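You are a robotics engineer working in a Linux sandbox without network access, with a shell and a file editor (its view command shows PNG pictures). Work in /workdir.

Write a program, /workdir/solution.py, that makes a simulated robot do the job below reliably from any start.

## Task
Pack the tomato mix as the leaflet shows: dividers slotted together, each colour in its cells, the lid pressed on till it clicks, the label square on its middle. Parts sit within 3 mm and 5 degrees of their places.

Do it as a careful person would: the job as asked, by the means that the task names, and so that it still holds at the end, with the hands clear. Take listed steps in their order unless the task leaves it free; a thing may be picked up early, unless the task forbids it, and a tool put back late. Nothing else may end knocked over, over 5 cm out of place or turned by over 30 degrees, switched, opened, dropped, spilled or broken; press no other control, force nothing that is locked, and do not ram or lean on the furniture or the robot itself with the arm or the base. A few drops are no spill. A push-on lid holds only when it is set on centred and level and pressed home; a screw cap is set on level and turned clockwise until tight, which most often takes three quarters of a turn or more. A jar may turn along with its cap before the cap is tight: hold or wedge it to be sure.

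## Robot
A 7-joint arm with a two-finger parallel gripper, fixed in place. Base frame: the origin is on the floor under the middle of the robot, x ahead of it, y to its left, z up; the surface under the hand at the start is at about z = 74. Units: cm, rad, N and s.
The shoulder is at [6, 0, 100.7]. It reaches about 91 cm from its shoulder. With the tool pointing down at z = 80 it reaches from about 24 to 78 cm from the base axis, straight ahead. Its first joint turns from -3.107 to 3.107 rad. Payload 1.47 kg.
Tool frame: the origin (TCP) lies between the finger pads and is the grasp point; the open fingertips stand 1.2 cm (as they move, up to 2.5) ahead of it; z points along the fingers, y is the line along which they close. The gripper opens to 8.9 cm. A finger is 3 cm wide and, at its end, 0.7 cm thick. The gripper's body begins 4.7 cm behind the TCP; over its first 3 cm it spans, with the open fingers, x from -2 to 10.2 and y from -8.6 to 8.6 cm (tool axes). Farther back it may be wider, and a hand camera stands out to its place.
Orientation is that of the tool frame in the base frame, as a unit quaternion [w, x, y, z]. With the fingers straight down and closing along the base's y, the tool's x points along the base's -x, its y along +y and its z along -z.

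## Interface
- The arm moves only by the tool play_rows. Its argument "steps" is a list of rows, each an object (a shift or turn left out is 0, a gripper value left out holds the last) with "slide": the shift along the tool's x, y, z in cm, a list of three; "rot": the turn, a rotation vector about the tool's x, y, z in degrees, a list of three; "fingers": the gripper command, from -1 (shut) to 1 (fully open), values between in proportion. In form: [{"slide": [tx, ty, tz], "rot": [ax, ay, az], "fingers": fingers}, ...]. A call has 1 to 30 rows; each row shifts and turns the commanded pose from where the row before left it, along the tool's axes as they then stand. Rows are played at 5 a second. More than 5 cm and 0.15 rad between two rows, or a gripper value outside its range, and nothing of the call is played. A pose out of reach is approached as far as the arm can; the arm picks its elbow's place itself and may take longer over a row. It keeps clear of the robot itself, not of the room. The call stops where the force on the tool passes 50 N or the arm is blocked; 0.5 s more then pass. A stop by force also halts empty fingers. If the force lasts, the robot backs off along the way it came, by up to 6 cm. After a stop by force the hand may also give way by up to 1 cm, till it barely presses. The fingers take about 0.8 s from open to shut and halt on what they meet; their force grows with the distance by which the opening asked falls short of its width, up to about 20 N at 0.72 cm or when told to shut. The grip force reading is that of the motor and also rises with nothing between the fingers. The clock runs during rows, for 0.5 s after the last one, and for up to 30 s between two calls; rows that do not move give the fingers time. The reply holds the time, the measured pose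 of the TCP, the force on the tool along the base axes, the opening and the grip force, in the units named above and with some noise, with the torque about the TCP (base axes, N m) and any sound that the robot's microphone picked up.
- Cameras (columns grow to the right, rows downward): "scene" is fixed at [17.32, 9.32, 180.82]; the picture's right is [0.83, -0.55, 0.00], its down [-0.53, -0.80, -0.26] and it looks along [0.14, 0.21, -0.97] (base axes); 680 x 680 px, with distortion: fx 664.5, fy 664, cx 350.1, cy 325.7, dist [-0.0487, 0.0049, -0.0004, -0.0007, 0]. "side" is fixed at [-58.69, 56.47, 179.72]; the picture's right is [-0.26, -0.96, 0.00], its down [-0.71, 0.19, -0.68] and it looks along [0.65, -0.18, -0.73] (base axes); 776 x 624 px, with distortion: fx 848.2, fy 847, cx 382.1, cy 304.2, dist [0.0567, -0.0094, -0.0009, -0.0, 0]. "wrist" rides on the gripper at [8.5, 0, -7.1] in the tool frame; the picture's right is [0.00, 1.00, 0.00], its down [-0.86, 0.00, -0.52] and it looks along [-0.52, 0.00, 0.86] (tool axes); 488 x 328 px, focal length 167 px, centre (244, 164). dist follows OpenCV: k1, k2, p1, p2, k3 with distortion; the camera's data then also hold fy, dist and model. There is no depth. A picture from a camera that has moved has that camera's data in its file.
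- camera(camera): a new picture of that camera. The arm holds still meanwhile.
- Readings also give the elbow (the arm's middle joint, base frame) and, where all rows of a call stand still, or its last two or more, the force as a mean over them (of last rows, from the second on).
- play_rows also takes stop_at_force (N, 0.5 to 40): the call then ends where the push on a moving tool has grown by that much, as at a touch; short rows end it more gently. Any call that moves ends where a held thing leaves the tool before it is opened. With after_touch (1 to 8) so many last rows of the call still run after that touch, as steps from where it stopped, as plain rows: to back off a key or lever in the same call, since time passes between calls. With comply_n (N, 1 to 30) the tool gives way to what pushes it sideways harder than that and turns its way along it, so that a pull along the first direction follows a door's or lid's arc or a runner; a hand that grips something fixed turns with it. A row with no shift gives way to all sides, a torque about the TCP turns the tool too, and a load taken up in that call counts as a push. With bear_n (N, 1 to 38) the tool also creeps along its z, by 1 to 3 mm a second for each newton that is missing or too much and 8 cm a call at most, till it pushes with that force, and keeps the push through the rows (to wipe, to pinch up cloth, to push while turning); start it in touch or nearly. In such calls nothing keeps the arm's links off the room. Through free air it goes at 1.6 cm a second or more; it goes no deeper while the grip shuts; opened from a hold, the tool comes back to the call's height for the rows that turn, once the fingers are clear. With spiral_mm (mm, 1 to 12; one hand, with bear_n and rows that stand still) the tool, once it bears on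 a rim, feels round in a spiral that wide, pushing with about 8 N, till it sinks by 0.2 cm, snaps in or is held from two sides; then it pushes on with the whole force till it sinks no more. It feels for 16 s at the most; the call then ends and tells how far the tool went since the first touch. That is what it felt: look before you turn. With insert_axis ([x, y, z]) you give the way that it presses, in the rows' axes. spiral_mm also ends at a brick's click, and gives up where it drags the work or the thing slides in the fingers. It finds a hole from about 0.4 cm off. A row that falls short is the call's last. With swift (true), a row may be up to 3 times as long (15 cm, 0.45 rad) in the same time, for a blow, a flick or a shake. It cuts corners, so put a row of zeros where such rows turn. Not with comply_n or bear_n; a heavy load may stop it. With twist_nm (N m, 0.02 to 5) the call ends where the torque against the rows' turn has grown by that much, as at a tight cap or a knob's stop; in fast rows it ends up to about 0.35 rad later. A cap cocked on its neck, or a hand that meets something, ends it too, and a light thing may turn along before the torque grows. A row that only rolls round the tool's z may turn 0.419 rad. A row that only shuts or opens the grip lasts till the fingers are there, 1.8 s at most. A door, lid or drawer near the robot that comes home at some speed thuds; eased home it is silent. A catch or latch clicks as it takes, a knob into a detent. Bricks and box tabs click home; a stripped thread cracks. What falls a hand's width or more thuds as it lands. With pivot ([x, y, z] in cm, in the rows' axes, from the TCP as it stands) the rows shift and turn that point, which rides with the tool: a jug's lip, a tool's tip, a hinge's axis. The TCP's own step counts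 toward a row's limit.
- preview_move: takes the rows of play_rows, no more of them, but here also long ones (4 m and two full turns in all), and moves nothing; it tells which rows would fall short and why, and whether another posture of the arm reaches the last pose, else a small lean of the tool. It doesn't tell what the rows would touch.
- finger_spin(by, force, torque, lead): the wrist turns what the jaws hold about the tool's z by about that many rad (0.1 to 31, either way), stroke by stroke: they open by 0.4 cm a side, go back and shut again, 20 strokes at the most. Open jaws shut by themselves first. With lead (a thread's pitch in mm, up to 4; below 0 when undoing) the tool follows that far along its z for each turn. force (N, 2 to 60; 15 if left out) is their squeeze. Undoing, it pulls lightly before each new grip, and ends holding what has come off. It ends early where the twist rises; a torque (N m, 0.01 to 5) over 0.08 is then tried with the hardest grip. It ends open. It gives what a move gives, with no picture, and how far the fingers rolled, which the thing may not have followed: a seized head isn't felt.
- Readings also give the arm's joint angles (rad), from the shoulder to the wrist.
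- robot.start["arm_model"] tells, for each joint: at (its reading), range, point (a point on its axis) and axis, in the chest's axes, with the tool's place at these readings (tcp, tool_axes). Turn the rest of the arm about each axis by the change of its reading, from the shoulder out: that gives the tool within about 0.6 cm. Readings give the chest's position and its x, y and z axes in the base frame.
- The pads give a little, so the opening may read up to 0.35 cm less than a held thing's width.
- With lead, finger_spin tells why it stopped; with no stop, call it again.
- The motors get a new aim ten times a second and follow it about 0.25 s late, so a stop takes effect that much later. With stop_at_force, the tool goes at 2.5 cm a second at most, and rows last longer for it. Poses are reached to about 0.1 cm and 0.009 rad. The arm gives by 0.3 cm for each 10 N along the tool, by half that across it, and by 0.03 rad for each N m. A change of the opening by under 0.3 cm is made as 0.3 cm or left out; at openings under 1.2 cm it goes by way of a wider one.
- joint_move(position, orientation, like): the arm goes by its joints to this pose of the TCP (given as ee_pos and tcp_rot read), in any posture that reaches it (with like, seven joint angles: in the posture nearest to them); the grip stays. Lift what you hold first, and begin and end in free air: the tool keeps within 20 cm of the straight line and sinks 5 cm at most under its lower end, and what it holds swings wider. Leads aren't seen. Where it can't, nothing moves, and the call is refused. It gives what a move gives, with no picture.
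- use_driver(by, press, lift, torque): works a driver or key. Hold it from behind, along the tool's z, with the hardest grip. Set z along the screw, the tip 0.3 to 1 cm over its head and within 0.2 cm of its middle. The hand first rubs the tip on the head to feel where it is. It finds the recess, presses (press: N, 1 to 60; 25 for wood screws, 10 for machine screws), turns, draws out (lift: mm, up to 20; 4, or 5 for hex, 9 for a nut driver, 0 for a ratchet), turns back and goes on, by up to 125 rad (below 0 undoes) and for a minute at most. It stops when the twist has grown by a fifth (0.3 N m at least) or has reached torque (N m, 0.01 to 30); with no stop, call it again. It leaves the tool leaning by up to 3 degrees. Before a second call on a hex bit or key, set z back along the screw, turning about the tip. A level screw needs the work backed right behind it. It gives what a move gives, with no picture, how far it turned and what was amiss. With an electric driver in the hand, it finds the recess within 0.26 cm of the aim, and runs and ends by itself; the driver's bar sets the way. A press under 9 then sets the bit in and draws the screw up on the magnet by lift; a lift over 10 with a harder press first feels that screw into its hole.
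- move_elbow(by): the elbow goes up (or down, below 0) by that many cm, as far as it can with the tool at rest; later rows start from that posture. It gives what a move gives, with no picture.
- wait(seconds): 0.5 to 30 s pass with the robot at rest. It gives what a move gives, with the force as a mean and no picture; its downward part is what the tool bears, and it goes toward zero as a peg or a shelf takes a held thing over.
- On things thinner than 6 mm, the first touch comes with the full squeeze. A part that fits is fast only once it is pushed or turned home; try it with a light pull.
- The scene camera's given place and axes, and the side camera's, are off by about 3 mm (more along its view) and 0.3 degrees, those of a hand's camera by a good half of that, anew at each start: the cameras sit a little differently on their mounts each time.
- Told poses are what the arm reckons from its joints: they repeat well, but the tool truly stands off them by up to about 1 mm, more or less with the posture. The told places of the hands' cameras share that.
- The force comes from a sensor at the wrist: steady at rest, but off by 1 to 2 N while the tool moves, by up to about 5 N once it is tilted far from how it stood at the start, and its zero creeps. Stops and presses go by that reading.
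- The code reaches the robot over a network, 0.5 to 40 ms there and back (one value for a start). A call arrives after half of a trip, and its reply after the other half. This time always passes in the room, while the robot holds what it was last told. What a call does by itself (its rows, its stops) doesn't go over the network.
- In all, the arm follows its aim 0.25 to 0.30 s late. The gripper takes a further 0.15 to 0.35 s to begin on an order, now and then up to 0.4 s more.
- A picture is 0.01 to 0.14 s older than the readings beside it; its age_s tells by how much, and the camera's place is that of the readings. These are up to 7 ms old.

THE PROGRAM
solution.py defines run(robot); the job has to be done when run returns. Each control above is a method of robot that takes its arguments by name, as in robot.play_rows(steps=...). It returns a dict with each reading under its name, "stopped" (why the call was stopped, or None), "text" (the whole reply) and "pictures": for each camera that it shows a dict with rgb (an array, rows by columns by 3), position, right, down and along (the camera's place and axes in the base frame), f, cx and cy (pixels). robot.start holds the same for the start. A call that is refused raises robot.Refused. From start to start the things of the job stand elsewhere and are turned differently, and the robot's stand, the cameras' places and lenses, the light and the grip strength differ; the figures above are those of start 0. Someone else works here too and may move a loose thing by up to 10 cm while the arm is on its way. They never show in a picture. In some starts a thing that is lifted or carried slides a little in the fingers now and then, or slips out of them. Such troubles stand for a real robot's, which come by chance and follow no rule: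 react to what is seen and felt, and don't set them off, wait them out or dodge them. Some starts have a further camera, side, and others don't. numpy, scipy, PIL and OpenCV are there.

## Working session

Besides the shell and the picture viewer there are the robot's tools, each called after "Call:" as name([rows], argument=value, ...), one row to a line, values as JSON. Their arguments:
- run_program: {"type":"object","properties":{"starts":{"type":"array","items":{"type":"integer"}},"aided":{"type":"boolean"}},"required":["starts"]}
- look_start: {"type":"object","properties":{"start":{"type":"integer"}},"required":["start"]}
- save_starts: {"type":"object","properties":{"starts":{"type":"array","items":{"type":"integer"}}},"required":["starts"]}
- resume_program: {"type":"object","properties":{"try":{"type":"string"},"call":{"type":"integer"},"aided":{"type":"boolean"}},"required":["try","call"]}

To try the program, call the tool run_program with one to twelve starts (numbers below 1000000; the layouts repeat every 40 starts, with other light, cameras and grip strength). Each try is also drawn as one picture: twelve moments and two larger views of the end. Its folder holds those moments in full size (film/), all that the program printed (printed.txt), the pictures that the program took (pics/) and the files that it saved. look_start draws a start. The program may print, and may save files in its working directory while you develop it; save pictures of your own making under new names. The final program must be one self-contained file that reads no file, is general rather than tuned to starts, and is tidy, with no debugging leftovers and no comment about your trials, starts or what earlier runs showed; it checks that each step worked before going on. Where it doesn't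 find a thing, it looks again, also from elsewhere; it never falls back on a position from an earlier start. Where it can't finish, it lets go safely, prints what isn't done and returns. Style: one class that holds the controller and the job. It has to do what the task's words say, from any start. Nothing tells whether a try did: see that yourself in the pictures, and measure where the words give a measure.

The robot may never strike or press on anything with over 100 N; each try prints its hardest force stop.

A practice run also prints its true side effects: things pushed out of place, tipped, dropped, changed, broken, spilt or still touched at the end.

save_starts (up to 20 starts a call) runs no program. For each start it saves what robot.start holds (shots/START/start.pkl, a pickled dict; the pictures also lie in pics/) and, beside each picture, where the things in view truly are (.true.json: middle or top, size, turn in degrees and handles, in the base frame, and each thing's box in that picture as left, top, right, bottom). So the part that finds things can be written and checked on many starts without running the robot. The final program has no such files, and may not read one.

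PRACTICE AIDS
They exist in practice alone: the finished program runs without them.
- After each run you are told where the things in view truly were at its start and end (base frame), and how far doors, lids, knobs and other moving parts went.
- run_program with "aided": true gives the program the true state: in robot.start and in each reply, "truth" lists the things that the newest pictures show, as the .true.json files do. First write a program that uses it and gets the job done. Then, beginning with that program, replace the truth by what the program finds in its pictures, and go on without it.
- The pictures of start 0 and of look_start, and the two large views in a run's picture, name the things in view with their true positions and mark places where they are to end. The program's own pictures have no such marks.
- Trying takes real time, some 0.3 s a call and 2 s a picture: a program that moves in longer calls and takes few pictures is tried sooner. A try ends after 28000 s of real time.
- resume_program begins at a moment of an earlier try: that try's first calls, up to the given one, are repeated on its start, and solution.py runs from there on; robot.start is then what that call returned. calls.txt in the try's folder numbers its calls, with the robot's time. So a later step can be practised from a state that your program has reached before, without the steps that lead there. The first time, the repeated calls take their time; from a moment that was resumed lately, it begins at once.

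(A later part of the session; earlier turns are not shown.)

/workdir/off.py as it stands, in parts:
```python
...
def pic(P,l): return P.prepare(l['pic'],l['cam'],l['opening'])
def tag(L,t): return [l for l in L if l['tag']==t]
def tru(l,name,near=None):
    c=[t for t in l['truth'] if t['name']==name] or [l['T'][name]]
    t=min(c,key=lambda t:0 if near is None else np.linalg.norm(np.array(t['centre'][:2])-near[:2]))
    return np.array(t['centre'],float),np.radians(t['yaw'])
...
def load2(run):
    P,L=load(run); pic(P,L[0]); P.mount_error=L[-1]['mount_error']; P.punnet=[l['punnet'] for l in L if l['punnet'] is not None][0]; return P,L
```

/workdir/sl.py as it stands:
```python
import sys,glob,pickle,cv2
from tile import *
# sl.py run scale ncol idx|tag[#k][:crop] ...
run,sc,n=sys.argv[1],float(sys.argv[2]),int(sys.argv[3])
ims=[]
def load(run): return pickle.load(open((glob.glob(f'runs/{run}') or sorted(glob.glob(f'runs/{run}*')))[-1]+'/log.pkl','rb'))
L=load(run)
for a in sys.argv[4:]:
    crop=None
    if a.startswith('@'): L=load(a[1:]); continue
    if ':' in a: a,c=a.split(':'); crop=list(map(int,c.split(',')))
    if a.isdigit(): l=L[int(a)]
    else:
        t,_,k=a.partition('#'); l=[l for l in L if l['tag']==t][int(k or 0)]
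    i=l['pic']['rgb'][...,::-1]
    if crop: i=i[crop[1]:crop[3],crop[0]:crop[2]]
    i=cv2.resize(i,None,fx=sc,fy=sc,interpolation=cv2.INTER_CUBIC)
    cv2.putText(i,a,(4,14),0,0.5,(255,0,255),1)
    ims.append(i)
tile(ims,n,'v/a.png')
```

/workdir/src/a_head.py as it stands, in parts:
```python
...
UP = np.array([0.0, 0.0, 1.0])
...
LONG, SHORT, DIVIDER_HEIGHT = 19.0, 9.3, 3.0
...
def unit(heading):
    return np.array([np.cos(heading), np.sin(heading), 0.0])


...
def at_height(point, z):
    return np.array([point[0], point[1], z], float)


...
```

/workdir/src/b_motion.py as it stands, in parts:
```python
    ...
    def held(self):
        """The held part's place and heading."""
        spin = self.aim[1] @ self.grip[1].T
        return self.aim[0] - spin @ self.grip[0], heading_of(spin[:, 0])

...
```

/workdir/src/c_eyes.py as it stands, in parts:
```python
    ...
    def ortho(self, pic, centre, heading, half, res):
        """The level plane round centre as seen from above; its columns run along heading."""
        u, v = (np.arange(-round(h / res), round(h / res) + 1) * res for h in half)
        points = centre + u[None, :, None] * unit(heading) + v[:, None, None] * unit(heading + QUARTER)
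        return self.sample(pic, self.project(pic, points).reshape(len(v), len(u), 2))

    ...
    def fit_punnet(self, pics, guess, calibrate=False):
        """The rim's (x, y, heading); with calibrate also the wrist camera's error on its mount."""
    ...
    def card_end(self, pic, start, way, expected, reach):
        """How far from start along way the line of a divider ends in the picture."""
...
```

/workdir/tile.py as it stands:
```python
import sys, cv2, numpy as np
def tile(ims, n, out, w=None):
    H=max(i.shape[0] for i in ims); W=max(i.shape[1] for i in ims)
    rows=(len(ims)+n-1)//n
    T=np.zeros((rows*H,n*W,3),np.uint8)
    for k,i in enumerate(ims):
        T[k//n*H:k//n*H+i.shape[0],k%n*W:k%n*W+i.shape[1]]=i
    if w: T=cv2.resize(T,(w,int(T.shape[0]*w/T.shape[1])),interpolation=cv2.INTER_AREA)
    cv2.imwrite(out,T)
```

```bash
cd /workdir; python3 - <<'E'
import pickle,numpy as np
for r in('036_start10','036_start11'):
    L=pickle.load(open(f'runs/{r}/log.pkl','rb'))
    for i in range(6,12):
        l=L[i]; print(r,i,l['tag'],l['call'],l['p'].round(2),l['opening'],[(t['centre'],t['yaw'],t['tilt'],t['foot_top_z']) for t in l['truth'] if t['name'] in('long divider','cell punnet')])
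E
sed -n 22,36p runs/036_start11/calls.txt | tr '\n' ';'; python3 sl.py 036_start11 1.4 2 6 7 @036_start10 6 7
```

```text
036_start10 6 close_in 22 [58.89  9.91 85.78] 8.87 [([58.4, 9.6, 76.1], -52.0, 0, [74.6, 77.6]), ([37.5, 33.9, 76.6], -45.0, 0, [74.6, 78.6])]
036_start10 7 insert_divider 30 [37.57 33.96 84.09] 0.23 [([37.6, 33.9, 81.2], 135.0, 0, [79.7, 82.7]), ([37.5, 33.9, 76.6], -45.0, 0, [74.6, 78.6])]
036_start10 8 divider_is_in 70 [37.53 33.87 86.48] 8.87 [([58.4, 9.6, 76.1], -52.0, 0, [74.6, 77.6]), ([37.5, 33.9, 76.6], -45.0, 0, [74.6, 78.6])]
036_start10 9 wide_views 74 [ 34.85 -16.03 105.66] 8.87 [([58.4, 9.6, 76.1], -52.0, 0, [74.6, 77.6])]
036_start10 10 close_in 78 [58.81 10.02 85.99] 8.87 [([58.4, 9.6, 76.1], -52.0, 0, [74.6, 77.6]), ([37.5, 33.9, 76.6], -45.0, 0, [74.6, 78.6])]
036_start10 11 insert_divider 86 [37.59 33.85 84.06] 0.23 [([37.7, 33.8, 81.6], 135.0, 0, [80.1, 83.2]), ([37.5, 33.9, 76.6], -45.0, 0, [74.6, 78.6])]
036_start11 6 close_in 22 [52.03 14.5  85.98] 8.88 [([51.8, 14.5, 76.1], -58.0, 0, [74.6, 77.6]), ([30.4, 41.0, 76.6], -45.0, 0, [74.6, 78.6])]
036_start11 7 insert_divider 30 [30.39 41.   84.23] 0.24 [([30.3, 41.0, 81.6], 135.0, 1, [79.9, 83.2]), ([30.4, 41.0, 76.6], -45.0, 0, [74.6, 78.6])]
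036_start11 8 divider_is_in 70 [30.53 41.12 86.41] 8.88 [([42.4, 26.8, 75.5], 27.0, 0, [74.0, 77.0]), ([30.4, 41.1, 76.6], -46.0, 0, [74.6, 78.6])]
036_start11 9 wide_views 74 [ 37.03 -11.28 105.7 ] 8.88 [([42.4, 26.8, 75.5], 27.0, 0, [74.0, 77.0])]
036_start11 10 close_in 78 [42.51 26.76 85.97] 8.88 [([42.4, 26.8, 75.5], 27.0, 0, [74.0, 77.0]), ([30.4, 41.1, 76.6], -46.0, 0, [74.6, 78.6])]
036_start11 11 insert_divider 86 [30.52 41.2  84.1 ] 0.24 [([30.6, 41.1, 81.0], 134.0, 1, [79.5, 82.6]), ([30.4, 41.1, 76.6], -46.0, 0, [74.6, 78.6])]
22 32.9 s camera;23 34.4 s play_rows;24 35.2 s play_rows;25 37.3 s play_rows;26 38.8 s play_rows;27 40.1 s play_rows;28 46.3 s play_rows;29 47.3 s wait;30 47.3 s camera;31 48.2 s play_rows;32 49.7 s play_rows;33 51.1 s play_rows;34 52.3 s play_rows;35 53.6 s play_rows;36 54.8 s play_rows;
```

View /workdir/v/a.png

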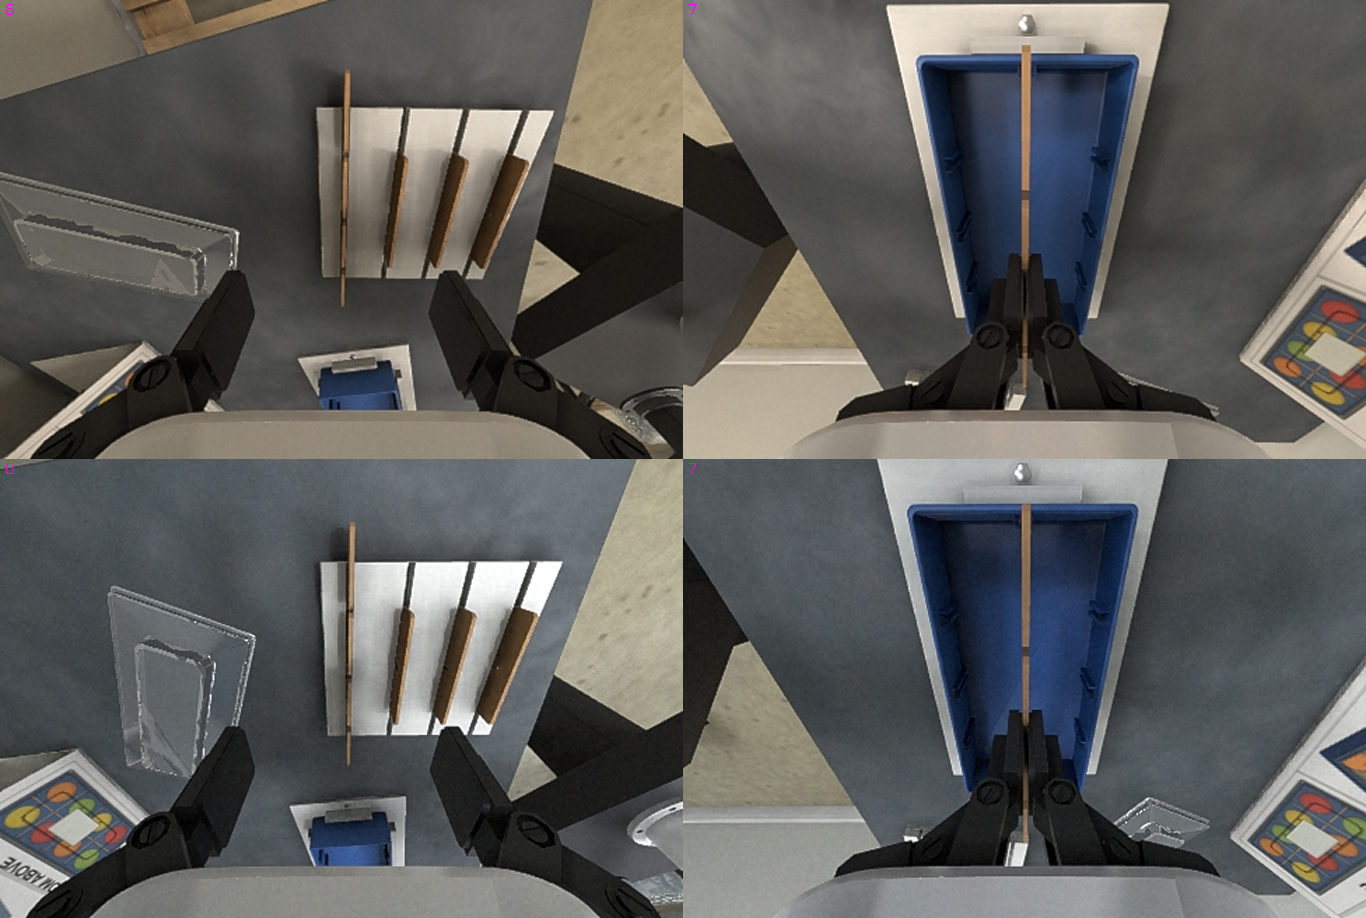

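```bash
cd /workdir; cat > t13.py <<'E'
from off import *
ims=[]
for run in sys.argv[1:]:
    P,L=load2(run); out=[]
    for l in tag(L,'insert_divider')[:2]:
        p=pic(P,l); P.aim=(l['p'],l['R']); P.grip=l['grip']; place,h=P.held(); way=unit(h)
        long=l['step'].startswith('long'); n=LONG if long else SHORT
        t=[t for t in l['truth'] if t['name']==('long divider' if long else 'short divider')]; t=min(t,key=lambda t:np.linalg.norm(np.array(t['centre'])-place))
        c=np.array(t['centre'])+UP*1.5
        beyond=(p.origin-place)@way>n/2
        e=P.card_end(p,c-UP*3*beyond,way,n/2,1.2)
        x,_=P.fit_punnet([p],l['punnet']); tp=tru(l,'cell punnet')
        out.append('%s true-believed %.2f dz %.2f; end err %.2f; punnet err %.2f'%(l['step'][:4],(c-place)@way,c[2]-place[2],e-n/2+.14*beyond,(at_height(x,0)-at_height(tp[0],0))@way))
        if long:
            rgb,_=P.ortho(p,c+way*n/2,h,(1,.5),.01); rgb[:,100]=(0,3,0); ims.append(np.uint8(np.clip(rgb*80,0,255))[...,::-1].copy())
    print(run,P.mount_error.round(3),' | '.join(out))
tile(ims,6,'v/a.png')
E
python3 t13.py $(cd runs; ls -d 036*)
```

```text
036_start10 [-0.092  0.028  0.039 -0.    -0.003 -0.   ] long true-believed -0.06 dz -0.41; end err -0.11; punnet err -0.03 | long true-believed -0.11 dz 0.02; end err -0.02; punnet err -0.08Traceback (most recent call last):
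  File "/workdir/t13.py", line 13, in <module>
    out.append('%s true-believed %.2f dz %.2f; end err %.2f; punnet err %.2f'%(l['step'][:4],(c-place)@way,c[2]-place[2],e-n/2+.14*beyond,(at_height(x,0)-at_height(tp[0],0))@way))
                                                                                                                         ~^~~~
TypeError: unsupported operand type(s) for -: 'NoneType' and 'float'
```

View /workdir/v/a.png

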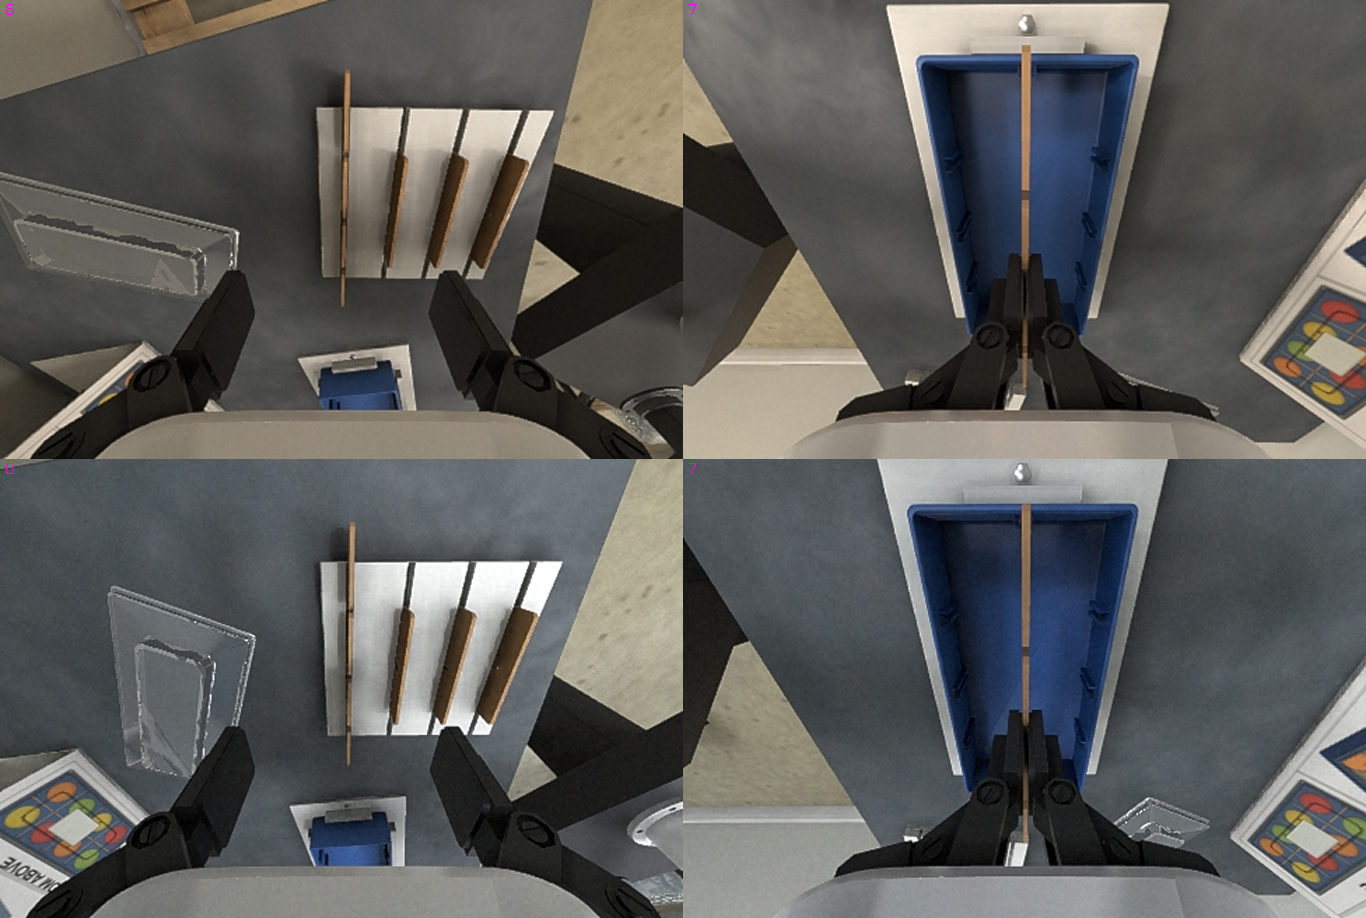

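```bash
cd /workdir; ls; wc -l src/*; cat mk.sh; cat out.sh; cat src/a_head.py src/b_motion.py
```

```text
__pycache__
base.py
data
explore.py
geo.py
iktest.py
last.sh
lastl.sh
mk.sh
off.py
out.sh
pics
runs
shots
show.py
sl.py
solution.py
src
src_bak1
start0
t1.py
t10.py
t11.py
t12.py
t13.py
t2.py
t3.py
t4.py
t5.py
t6.py
t7.py
t8.py
t9.py
tab.py
tile.py
tr.py
v
   98 src/a_head.py
  224 src/b_motion.py
  368 src/c_eyes.py
  225 src/collect.py
  483 src/d_job.py
   80 src/e_dev.py
    4 src/e_run.py
   20 src/exp.py
  124 src/motion0.py
 1626 total
cd /workdir; cat src/a_head.py src/b_motion.py src/c_eyes.py src/d_job.py src/e_${1:-dev}.py > solution.py; [ "${1:-dev}" = dev ] && cat src/exp.py >> solution.py; python3 -m py_compile solution.py; wc -l solution.py
for d in $(ls -d /workdir/runs/${1:-$(ls /workdir/runs | tail -1 | cut -c1-3)}*); do echo "## $(basename $d)"; grep -v '^ *$' $d/printed.txt | python3 -c "
import sys,re
s=sys.stdin.read()
s=re.sub(r' z76.6 y[-0-9]* t[0-9]*| z76.5 y0 t0| tilt 0|   heard snap call \d+','',s)
def small(m): return '' if max(abs(float(x)) for x in m.group(1).split())<0.21 else m.group(0)
s=re.sub(r' +held corr [-.\d]+ err \[([-. \d]+)\]',small,s)
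s=re.sub(r'(?:  =>)? \(([-.\d]+ [-.\d]+)\)',small,s)
s=re.sub(r' T(77\.9\d|78\.0\d|78\.9\d|79\.0\d)','.',s); s=re.sub(r' ([4-9]|1[01])N','+',s)
s=re.sub(r'(?<=[.+])\n',' ',s); s=re.sub(r' +',' ',s); s=re.sub(r'\nt ([\d.]+) calls (\d+).*',r' t\1',s); s=re.sub(r'Not done: ([^,]*),.*',r'NOT DONE \1',s)
print(s.replace('The tomato mix is packed.','OK').strip()[:1500])"; done
"""Packs the tomato mix: dividers, tomatoes, lid and label. Units: cm, rad, N."""
from functools import partial
from itertools import product
from types import SimpleNamespace

import cv2
import numpy as np
from scipy.optimize import minimize
from scipy.spatial.transform import Rotation

UP = np.array([0.0, 0.0, 1.0])
QUARTER = np.pi / 2

# The robot.
OPEN = 8.9                   # widest opening of the jaws
TIP = 2.48                   # from the TCP to the ends of the shut fingers
TIP_HALF = 1.2               # half the width of a fingertip
MAST = np.array([-10.3, 17.0])

# Heights of the table and of what stands on it.
TABLE = 74.0
RIM = TABLE + 4.6            # the punnet's rim
RACKED = TABLE + 3.6         # top edge of a divider in the rack
SEATED = TABLE + 4.0         # top edge of a divider in the punnet
IN_TRAY = TABLE + 2.0        # middle of a tomato in the tray
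IN_CELL = TABLE + 2.6        # middle of a tomato in its cell
CLOSED = TABLE + 6.0         # top of the lid once it has clicked
DISPENSED = TABLE + 7.05     # the label on its dispenser
CLEAR = TABLE + 12.0         # the TCP travels at least this high

# Sizes of the parts.
PUNNET = (19.8, 10.0, 4.0)
LID = (20.5, 10.8, 2.1)
SKIRT = 0.35                 # height of the lid's outer wall
BOSS = 5.2                   # width of the lid's raised middle
LONG, SHORT, DIVIDER_HEIGHT = 19.0, 9.3, 3.0
PITCH = 4.8                  # from cell to cell
TOMATO = 1.7                 # radius
HINGE = 0.7                  # from the label's middle to where its held part bends
DOTS = 1.12                  # from the label's middle to its row of dots

# The leaflet's plan as the robot sees it: the front row and the back row, from left to right.
PLAN = (('red', 'yellow', 'green', 'orange'), ('green', 'orange', 'red', 'yellow'))


def unit(heading):
    return np.array([np.cos(heading), np.sin(heading), 0.0])


def heading_of(vector):
    return np.arctan2(vector[1], vector[0])


def wrap(angle, period=2 * np.pi):
    return (angle + period / 2) % period - period / 2


def turn(vector):
    return cv2.Rodrigues(np.asarray(vector, float))[0]


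def turn_of(matrix):
    return Rotation.from_matrix(matrix).as_rotvec()


def at_height(point, z):
    return np.array([point[0], point[1], z], float)


def apart(a, b):
    """The level distance between two points."""
    return np.hypot(a[0] - b[0], a[1] - b[1])


def corners(xs, ys, zs):
    return np.array(list(product(xs, ys, zs)), float)


def hand(heading, lean=(0.0, 0.0)):
    """Tool axes: fingers down, camera toward heading, then tipped toward the level vector lean."""
    x = unit(heading)
    return turn([lean[1], -lean[0], 0]) @ np.column_stack([x, np.cross(-UP, x), -UP])


def unhand(R):
    """The heading and lean from which hand() makes these tool axes."""
    level = np.hypot(R[0, 2], R[1, 2])
    lean = R[:2, 2] * np.arctan2(level, -R[2, 2]) / max(level, 1e-9)
    return heading_of(turn([-lean[1], lean[0], 0]) @ R[:, 0]), lean


def sideways(heading, pitch):
    """Tool axes: fingers toward heading and dipped by pitch, one above the other."""
    return hand(heading + QUARTER, unit(heading) * (QUARTER - pitch))


class Packer:
    """The controller and the job. A step that goes wrong raises RuntimeError and is tried again."""

    def __init__(self, robot):
        self.robot = robot
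        start = robot.start
        self.sounds = ''
        self.read(start)
        self.aim = (self.p, self.R)

        model, chest = start['arm_model'], np.array(start['chest position'])
        self.rest = np.array(model['at'])
        self.limits = np.array(model['range']) + [0.1, -0.1]
        self.joint_points = np.array(model['point']) + chest
        self.joint_axes = np.array(model['axis']) / np.linalg.norm(model['axis'], axis=1)[:, None]
        self.rest_pose = (np.array(model['tcp']) + chest,
                          Rotation.from_matrix(np.transpose(model['tool_axes'])).as_matrix())
        self.shoulder = self.joint_points[1]

        wrist, scene = start['pictures']['wrist'], start['pictures']['scene']
        self.mount = self.R.T @ (wrist['position'] - self.p)
        self.mount_axes = np.array([wrist['right'], wrist['down'], wrist['along']]) @ self.R
        self.mount_error = np.zeros(6)
        eye, sight = np.array(scene['position']), np.array(scene['along'])
        self.centre = eye + sight * (TABLE - eye[2]) / sight[2]
        self.gains = {}          # each camera's white balance
        self.overview = None     # the last picture of the whole table
        self.punnet = None       # (x, y, heading) of the punnet's rim
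        self.grip = None         # the tool's pose in the frame of the held part
        self.taken_at = None     # the tool's pose when it took that part
        self.lid_rest = None     # the lid's place and heading while it rests loose on the punnet

    # ---------------------------------------------------------------- the arm's geometry

    def forward(self, q):
        """The tool's place and axes, and the joints' points and axes, at joint angles q."""
        R, t, points, axes = np.eye(3), np.zeros(3), [], []
        for point, axis, angle in zip(self.joint_points, self.joint_axes, q - self.rest):
            points.append(R @ point + t)
            axes.append(R @ axis)
            step = turn(axis * angle)
            t, R = t + R @ (point - step @ point), R @ step
        return R @ self.rest_pose[0] + t, R @ self.rest_pose[1], np.array(points), np.array(axes)

    def inverse(self, p, R, seed=None):
        """Joint angles near seed (elbow up if left out) that reach the pose, or None."""
        if seed is None:
            seed = [self.azimuth(p), 0.3, 0, 1.5, 0, 1.2, wrap(self.azimuth(p) - unhand(R)[0])]
        q = np.array(seed, float)
        for k in range(80):
            now, axes_now, points, axes = self.forward(q)
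            miss = np.r_[(p - now) / 30, cv2.Rodrigues(R @ axes_now.T)[0].ravel()]
            jacobian = np.vstack([np.cross(axes, now - points).T / 30, axes.T])
            solver = jacobian.T @ np.linalg.inv(jacobian @ jacobian.T + 1e-3 * np.eye(6))
            change = solver @ miss
            if k < 50:
                change += (np.eye(7) - solver @ jacobian)[:, 2] * (seed[2] - q[2]) / 2
            size = np.abs(change).max()
            q = np.clip(q + change * 0.3 / max(size, 0.3), *self.limits.T)
            if size < 1e-4:
                break
        return q if np.linalg.norm(miss) < 2e-3 else None

    def azimuth(self, point):
        return heading_of(point - self.shoulder)

    def easy(self, point, heading):
        """Of heading and its opposite, the one that twists the wrist less at point."""
        return self.azimuth(point) + wrap(heading - self.azimuth(point), np.pi)

    def reaches(self, p, R, margin=0.8):
        return self.inverse(p + margin * unit(self.azimuth(p)), R) is not None

    def pointing_at(self, point, back, heading, way=None):
        """The most upright pose in reach that has point on the tool's axis, back cm ahead of the TCP.
        Where the tool has to lean, it leans toward way, or else away from the robot."""
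        way = unit(self.azimuth(point) if way is None else way)
        for lean in np.radians([0, 5, 10, 15, 20, 30, 40, 50]):
            R = hand(heading, way * lean)
            p = point - R[:, 2] * back
            if self.reaches(p + UP * 4, R):
                return p, R
        raise RuntimeError('it is out of reach')

    @staticmethod
    def tip(width):
        """How far the fingertips stand ahead of the TCP at an opening."""
        return np.interp(width, [3.6, 4.5, 5.3, 6.7, OPEN], [TIP, 2.37, 2.28, 1.97, 1.28])

    # ---------------------------------------------------------------- moving

    def read(self, reply):
        """Keeps a reply's readings and tells whether its move ended at a touch."""
        self.p = np.array(reply['ee_pos'], float)
        self.R = Rotation.from_quat(np.roll(reply['tcp_rot'], -1)).as_matrix()
        self.q = np.array(reply['joint angles'])
        self.opening = reply['opening']
        self.sounds += str(reply.get('heard') or '')
        stopped = reply.get('stopped')
        if not stopped or 'changed by as much' in stopped:
            return bool(stopped)
        self.aim = (self.p, self.R)
        if 'left the tool' in stopped:
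            self.grip = None
            raise RuntimeError('it slipped out of the fingers')
        raise RuntimeError(f'the arm stopped: {stopped}')

    def line(self, start, end, step):
        """Poses from start to end, a row apart. Wide turns go the way that spares the wrist."""
        (p0, R0), (p1, R1) = start, end
        twist = turn_of(R0.T @ R1)
        if np.linalg.norm(twist) < 1.0:
            n = int(max(np.linalg.norm(p1 - p0) / step, np.linalg.norm(twist) / min(0.14, step / 10))) + 1
            return [(p0 + (p1 - p0) * t, R0 @ turn(twist * t)) for t in np.arange(1, n + 1) / n]
        (h0, lean0), (h1, lean1) = unhand(R0), unhand(R1)
        a0 = self.azimuth(p0)
        a1 = a0 + wrap(self.azimuth(p1) - a0)
        h0, h1 = a0 + wrap(h0 - a0), a1 + wrap(h1 - a1)
        n = int(max(np.linalg.norm(p1 - p0) / step, np.hypot(h1 - h0, apart(lean1, lean0)) / 0.13)) + 1
        return [(p0 + (p1 - p0) * t, hand(h0 + (h1 - h0) * t, lean0 + (lean1 - lean0) * t))
                for t in np.arange(1, n + 1) / n]

    def go(self, *way, step=4.0, width=None, touch=None):
        """Moves through points or poses, step cm a row at most.
        With touch (N), tells whether a contact ended the move."""
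        poses = [self.aim]
        for goal in way:
            poses += self.line(poses[-1], goal if isinstance(goal, tuple) else (goal, poses[-1][1]), step)
        rows = [{'slide': (Ra.T @ (pb - pa)).tolist(), 'rot': np.degrees(turn_of(Ra.T @ Rb)).tolist()}
                for (pa, Ra), (pb, Rb) in zip(poses, poses[1:])]
        if width is not None:
            rows[0]['fingers'] = self.fingers(width)
        guard = {'stop_at_force': touch} if touch else {}
        for k in range(0, len(rows), 30):
            if self.read(self.robot.play_rows(steps=rows[k:k + 30], **guard)):
                start, course = poses[0][0], poses[-1][0] - poses[0][0]
                self.aim = (start + course * ((self.p - start) @ course) / (course @ course), poses[-1][1])
                return True
        self.aim = poses[-1]
        if not touch and np.linalg.norm(self.p - self.aim[0]) > 1.5:
            self.aim = (self.p, self.R)
            raise RuntimeError('the arm fell short of its aim')
        return False

    def rise(self, by, **how):
        self.go(self.aim[0] + UP * by, **how)

    def lower(self, z, force=4.0, step=0.2):
        """Lowers the TCP to z, or till it is stopped twice at one height; tells whether it was."""
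        last = np.inf
        for _ in range(8):
            if self.aim[0][2] < z + 0.05 or not self.go(at_height(self.aim[0], z), step=step, touch=force):
                return False
            if last - self.p[2] < 0.12:
                break
            last = self.p[2]
        return True

    def travel(self, p, R, height=CLEAR, **how):
        """Up, across at no less than height, and down to the pose."""
        way = [at_height(self.aim[0], height)] if self.aim[0][2] < height - 0.1 else []
        if p[2] < height - 0.1:
            way.append((at_height(p, height), R))
        self.go(*way, (p, R), **how)

    def swing(self, p, R, q=None):
        """Goes to a pose by the joints, well above everything on the table."""
        if self.aim[0][2] < CLEAR + 4:
            self.go(at_height(self.aim[0], CLEAR + 4.5) - 2 * unit(self.azimuth(self.aim[0])))
        q = self.inverse(p, R) if q is None else q
        if q is None:
            raise RuntimeError('it is out of reach')
        quaternion = np.roll(Rotation.from_matrix(R).as_quat(), 1)
        self.read(self.robot.joint_move(position=p.tolist(), orientation=quaternion.tolist(), like=q.tolist()))
        self.aim = (p, R)

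    @staticmethod
    def fingers(width):
        return float(np.clip(2 * width / OPEN - 1, -1, 1))

    def jaws(self, width):
        self.read(self.robot.play_rows(steps=[{'fingers': self.fingers(width)}]))
        return self.opening

    # ---------------------------------------------------------------- holding a part

    def hold(self, place, heading):
        """Notes that the held part is now at place with that heading."""
        back = turn(-UP * heading)
        self.grip = (back @ (self.aim[0] - place), back @ self.aim[1])

    def held(self):
        """The held part's place and heading."""
        spin = self.aim[1] @ self.grip[1].T
        return self.aim[0] - spin @ self.grip[0], heading_of(spin[:, 0])

    def carrying(self, place, heading):
        """The tool's pose that puts the held part at place with that heading."""
        spin = turn(UP * heading)
        return place + spin @ self.grip[0], spin @ self.grip[1]

    def pinch(self, p, R, width, squeeze, holds):
        """Comes down on a part with the jaws at width and closes them to squeeze.
        They must then read an opening within the range holds."""
        self.go((p + UP * 3.5, R), width=width)
        self.jaws(width)
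        if self.lower(p[2], step=0.5) and self.p[2] > p[2] + 0.4:
            raise RuntimeError('the fingers met something on the way down')
        if not holds[0] < self.jaws(squeeze) < holds[1]:
            self.jaws(width)
            raise RuntimeError('the fingers missed it')
        self.taken_at = (p, R, width)

    def release(self, width):
        self.grip = None
        self.jaws(width)

    def let_go(self):
        """Sets what is held back where it was taken, and leaves the hand clear and open."""
        if self.grip is not None:
            p, R, width = self.taken_at
            self.travel(p + UP * 4, R, step=2.0)
            self.lower(p[2], step=0.4)
            self.release(width)
        self.go(at_height(self.aim[0], max(self.aim[0][2], CLEAR)))
        self.jaws(OPEN)
```

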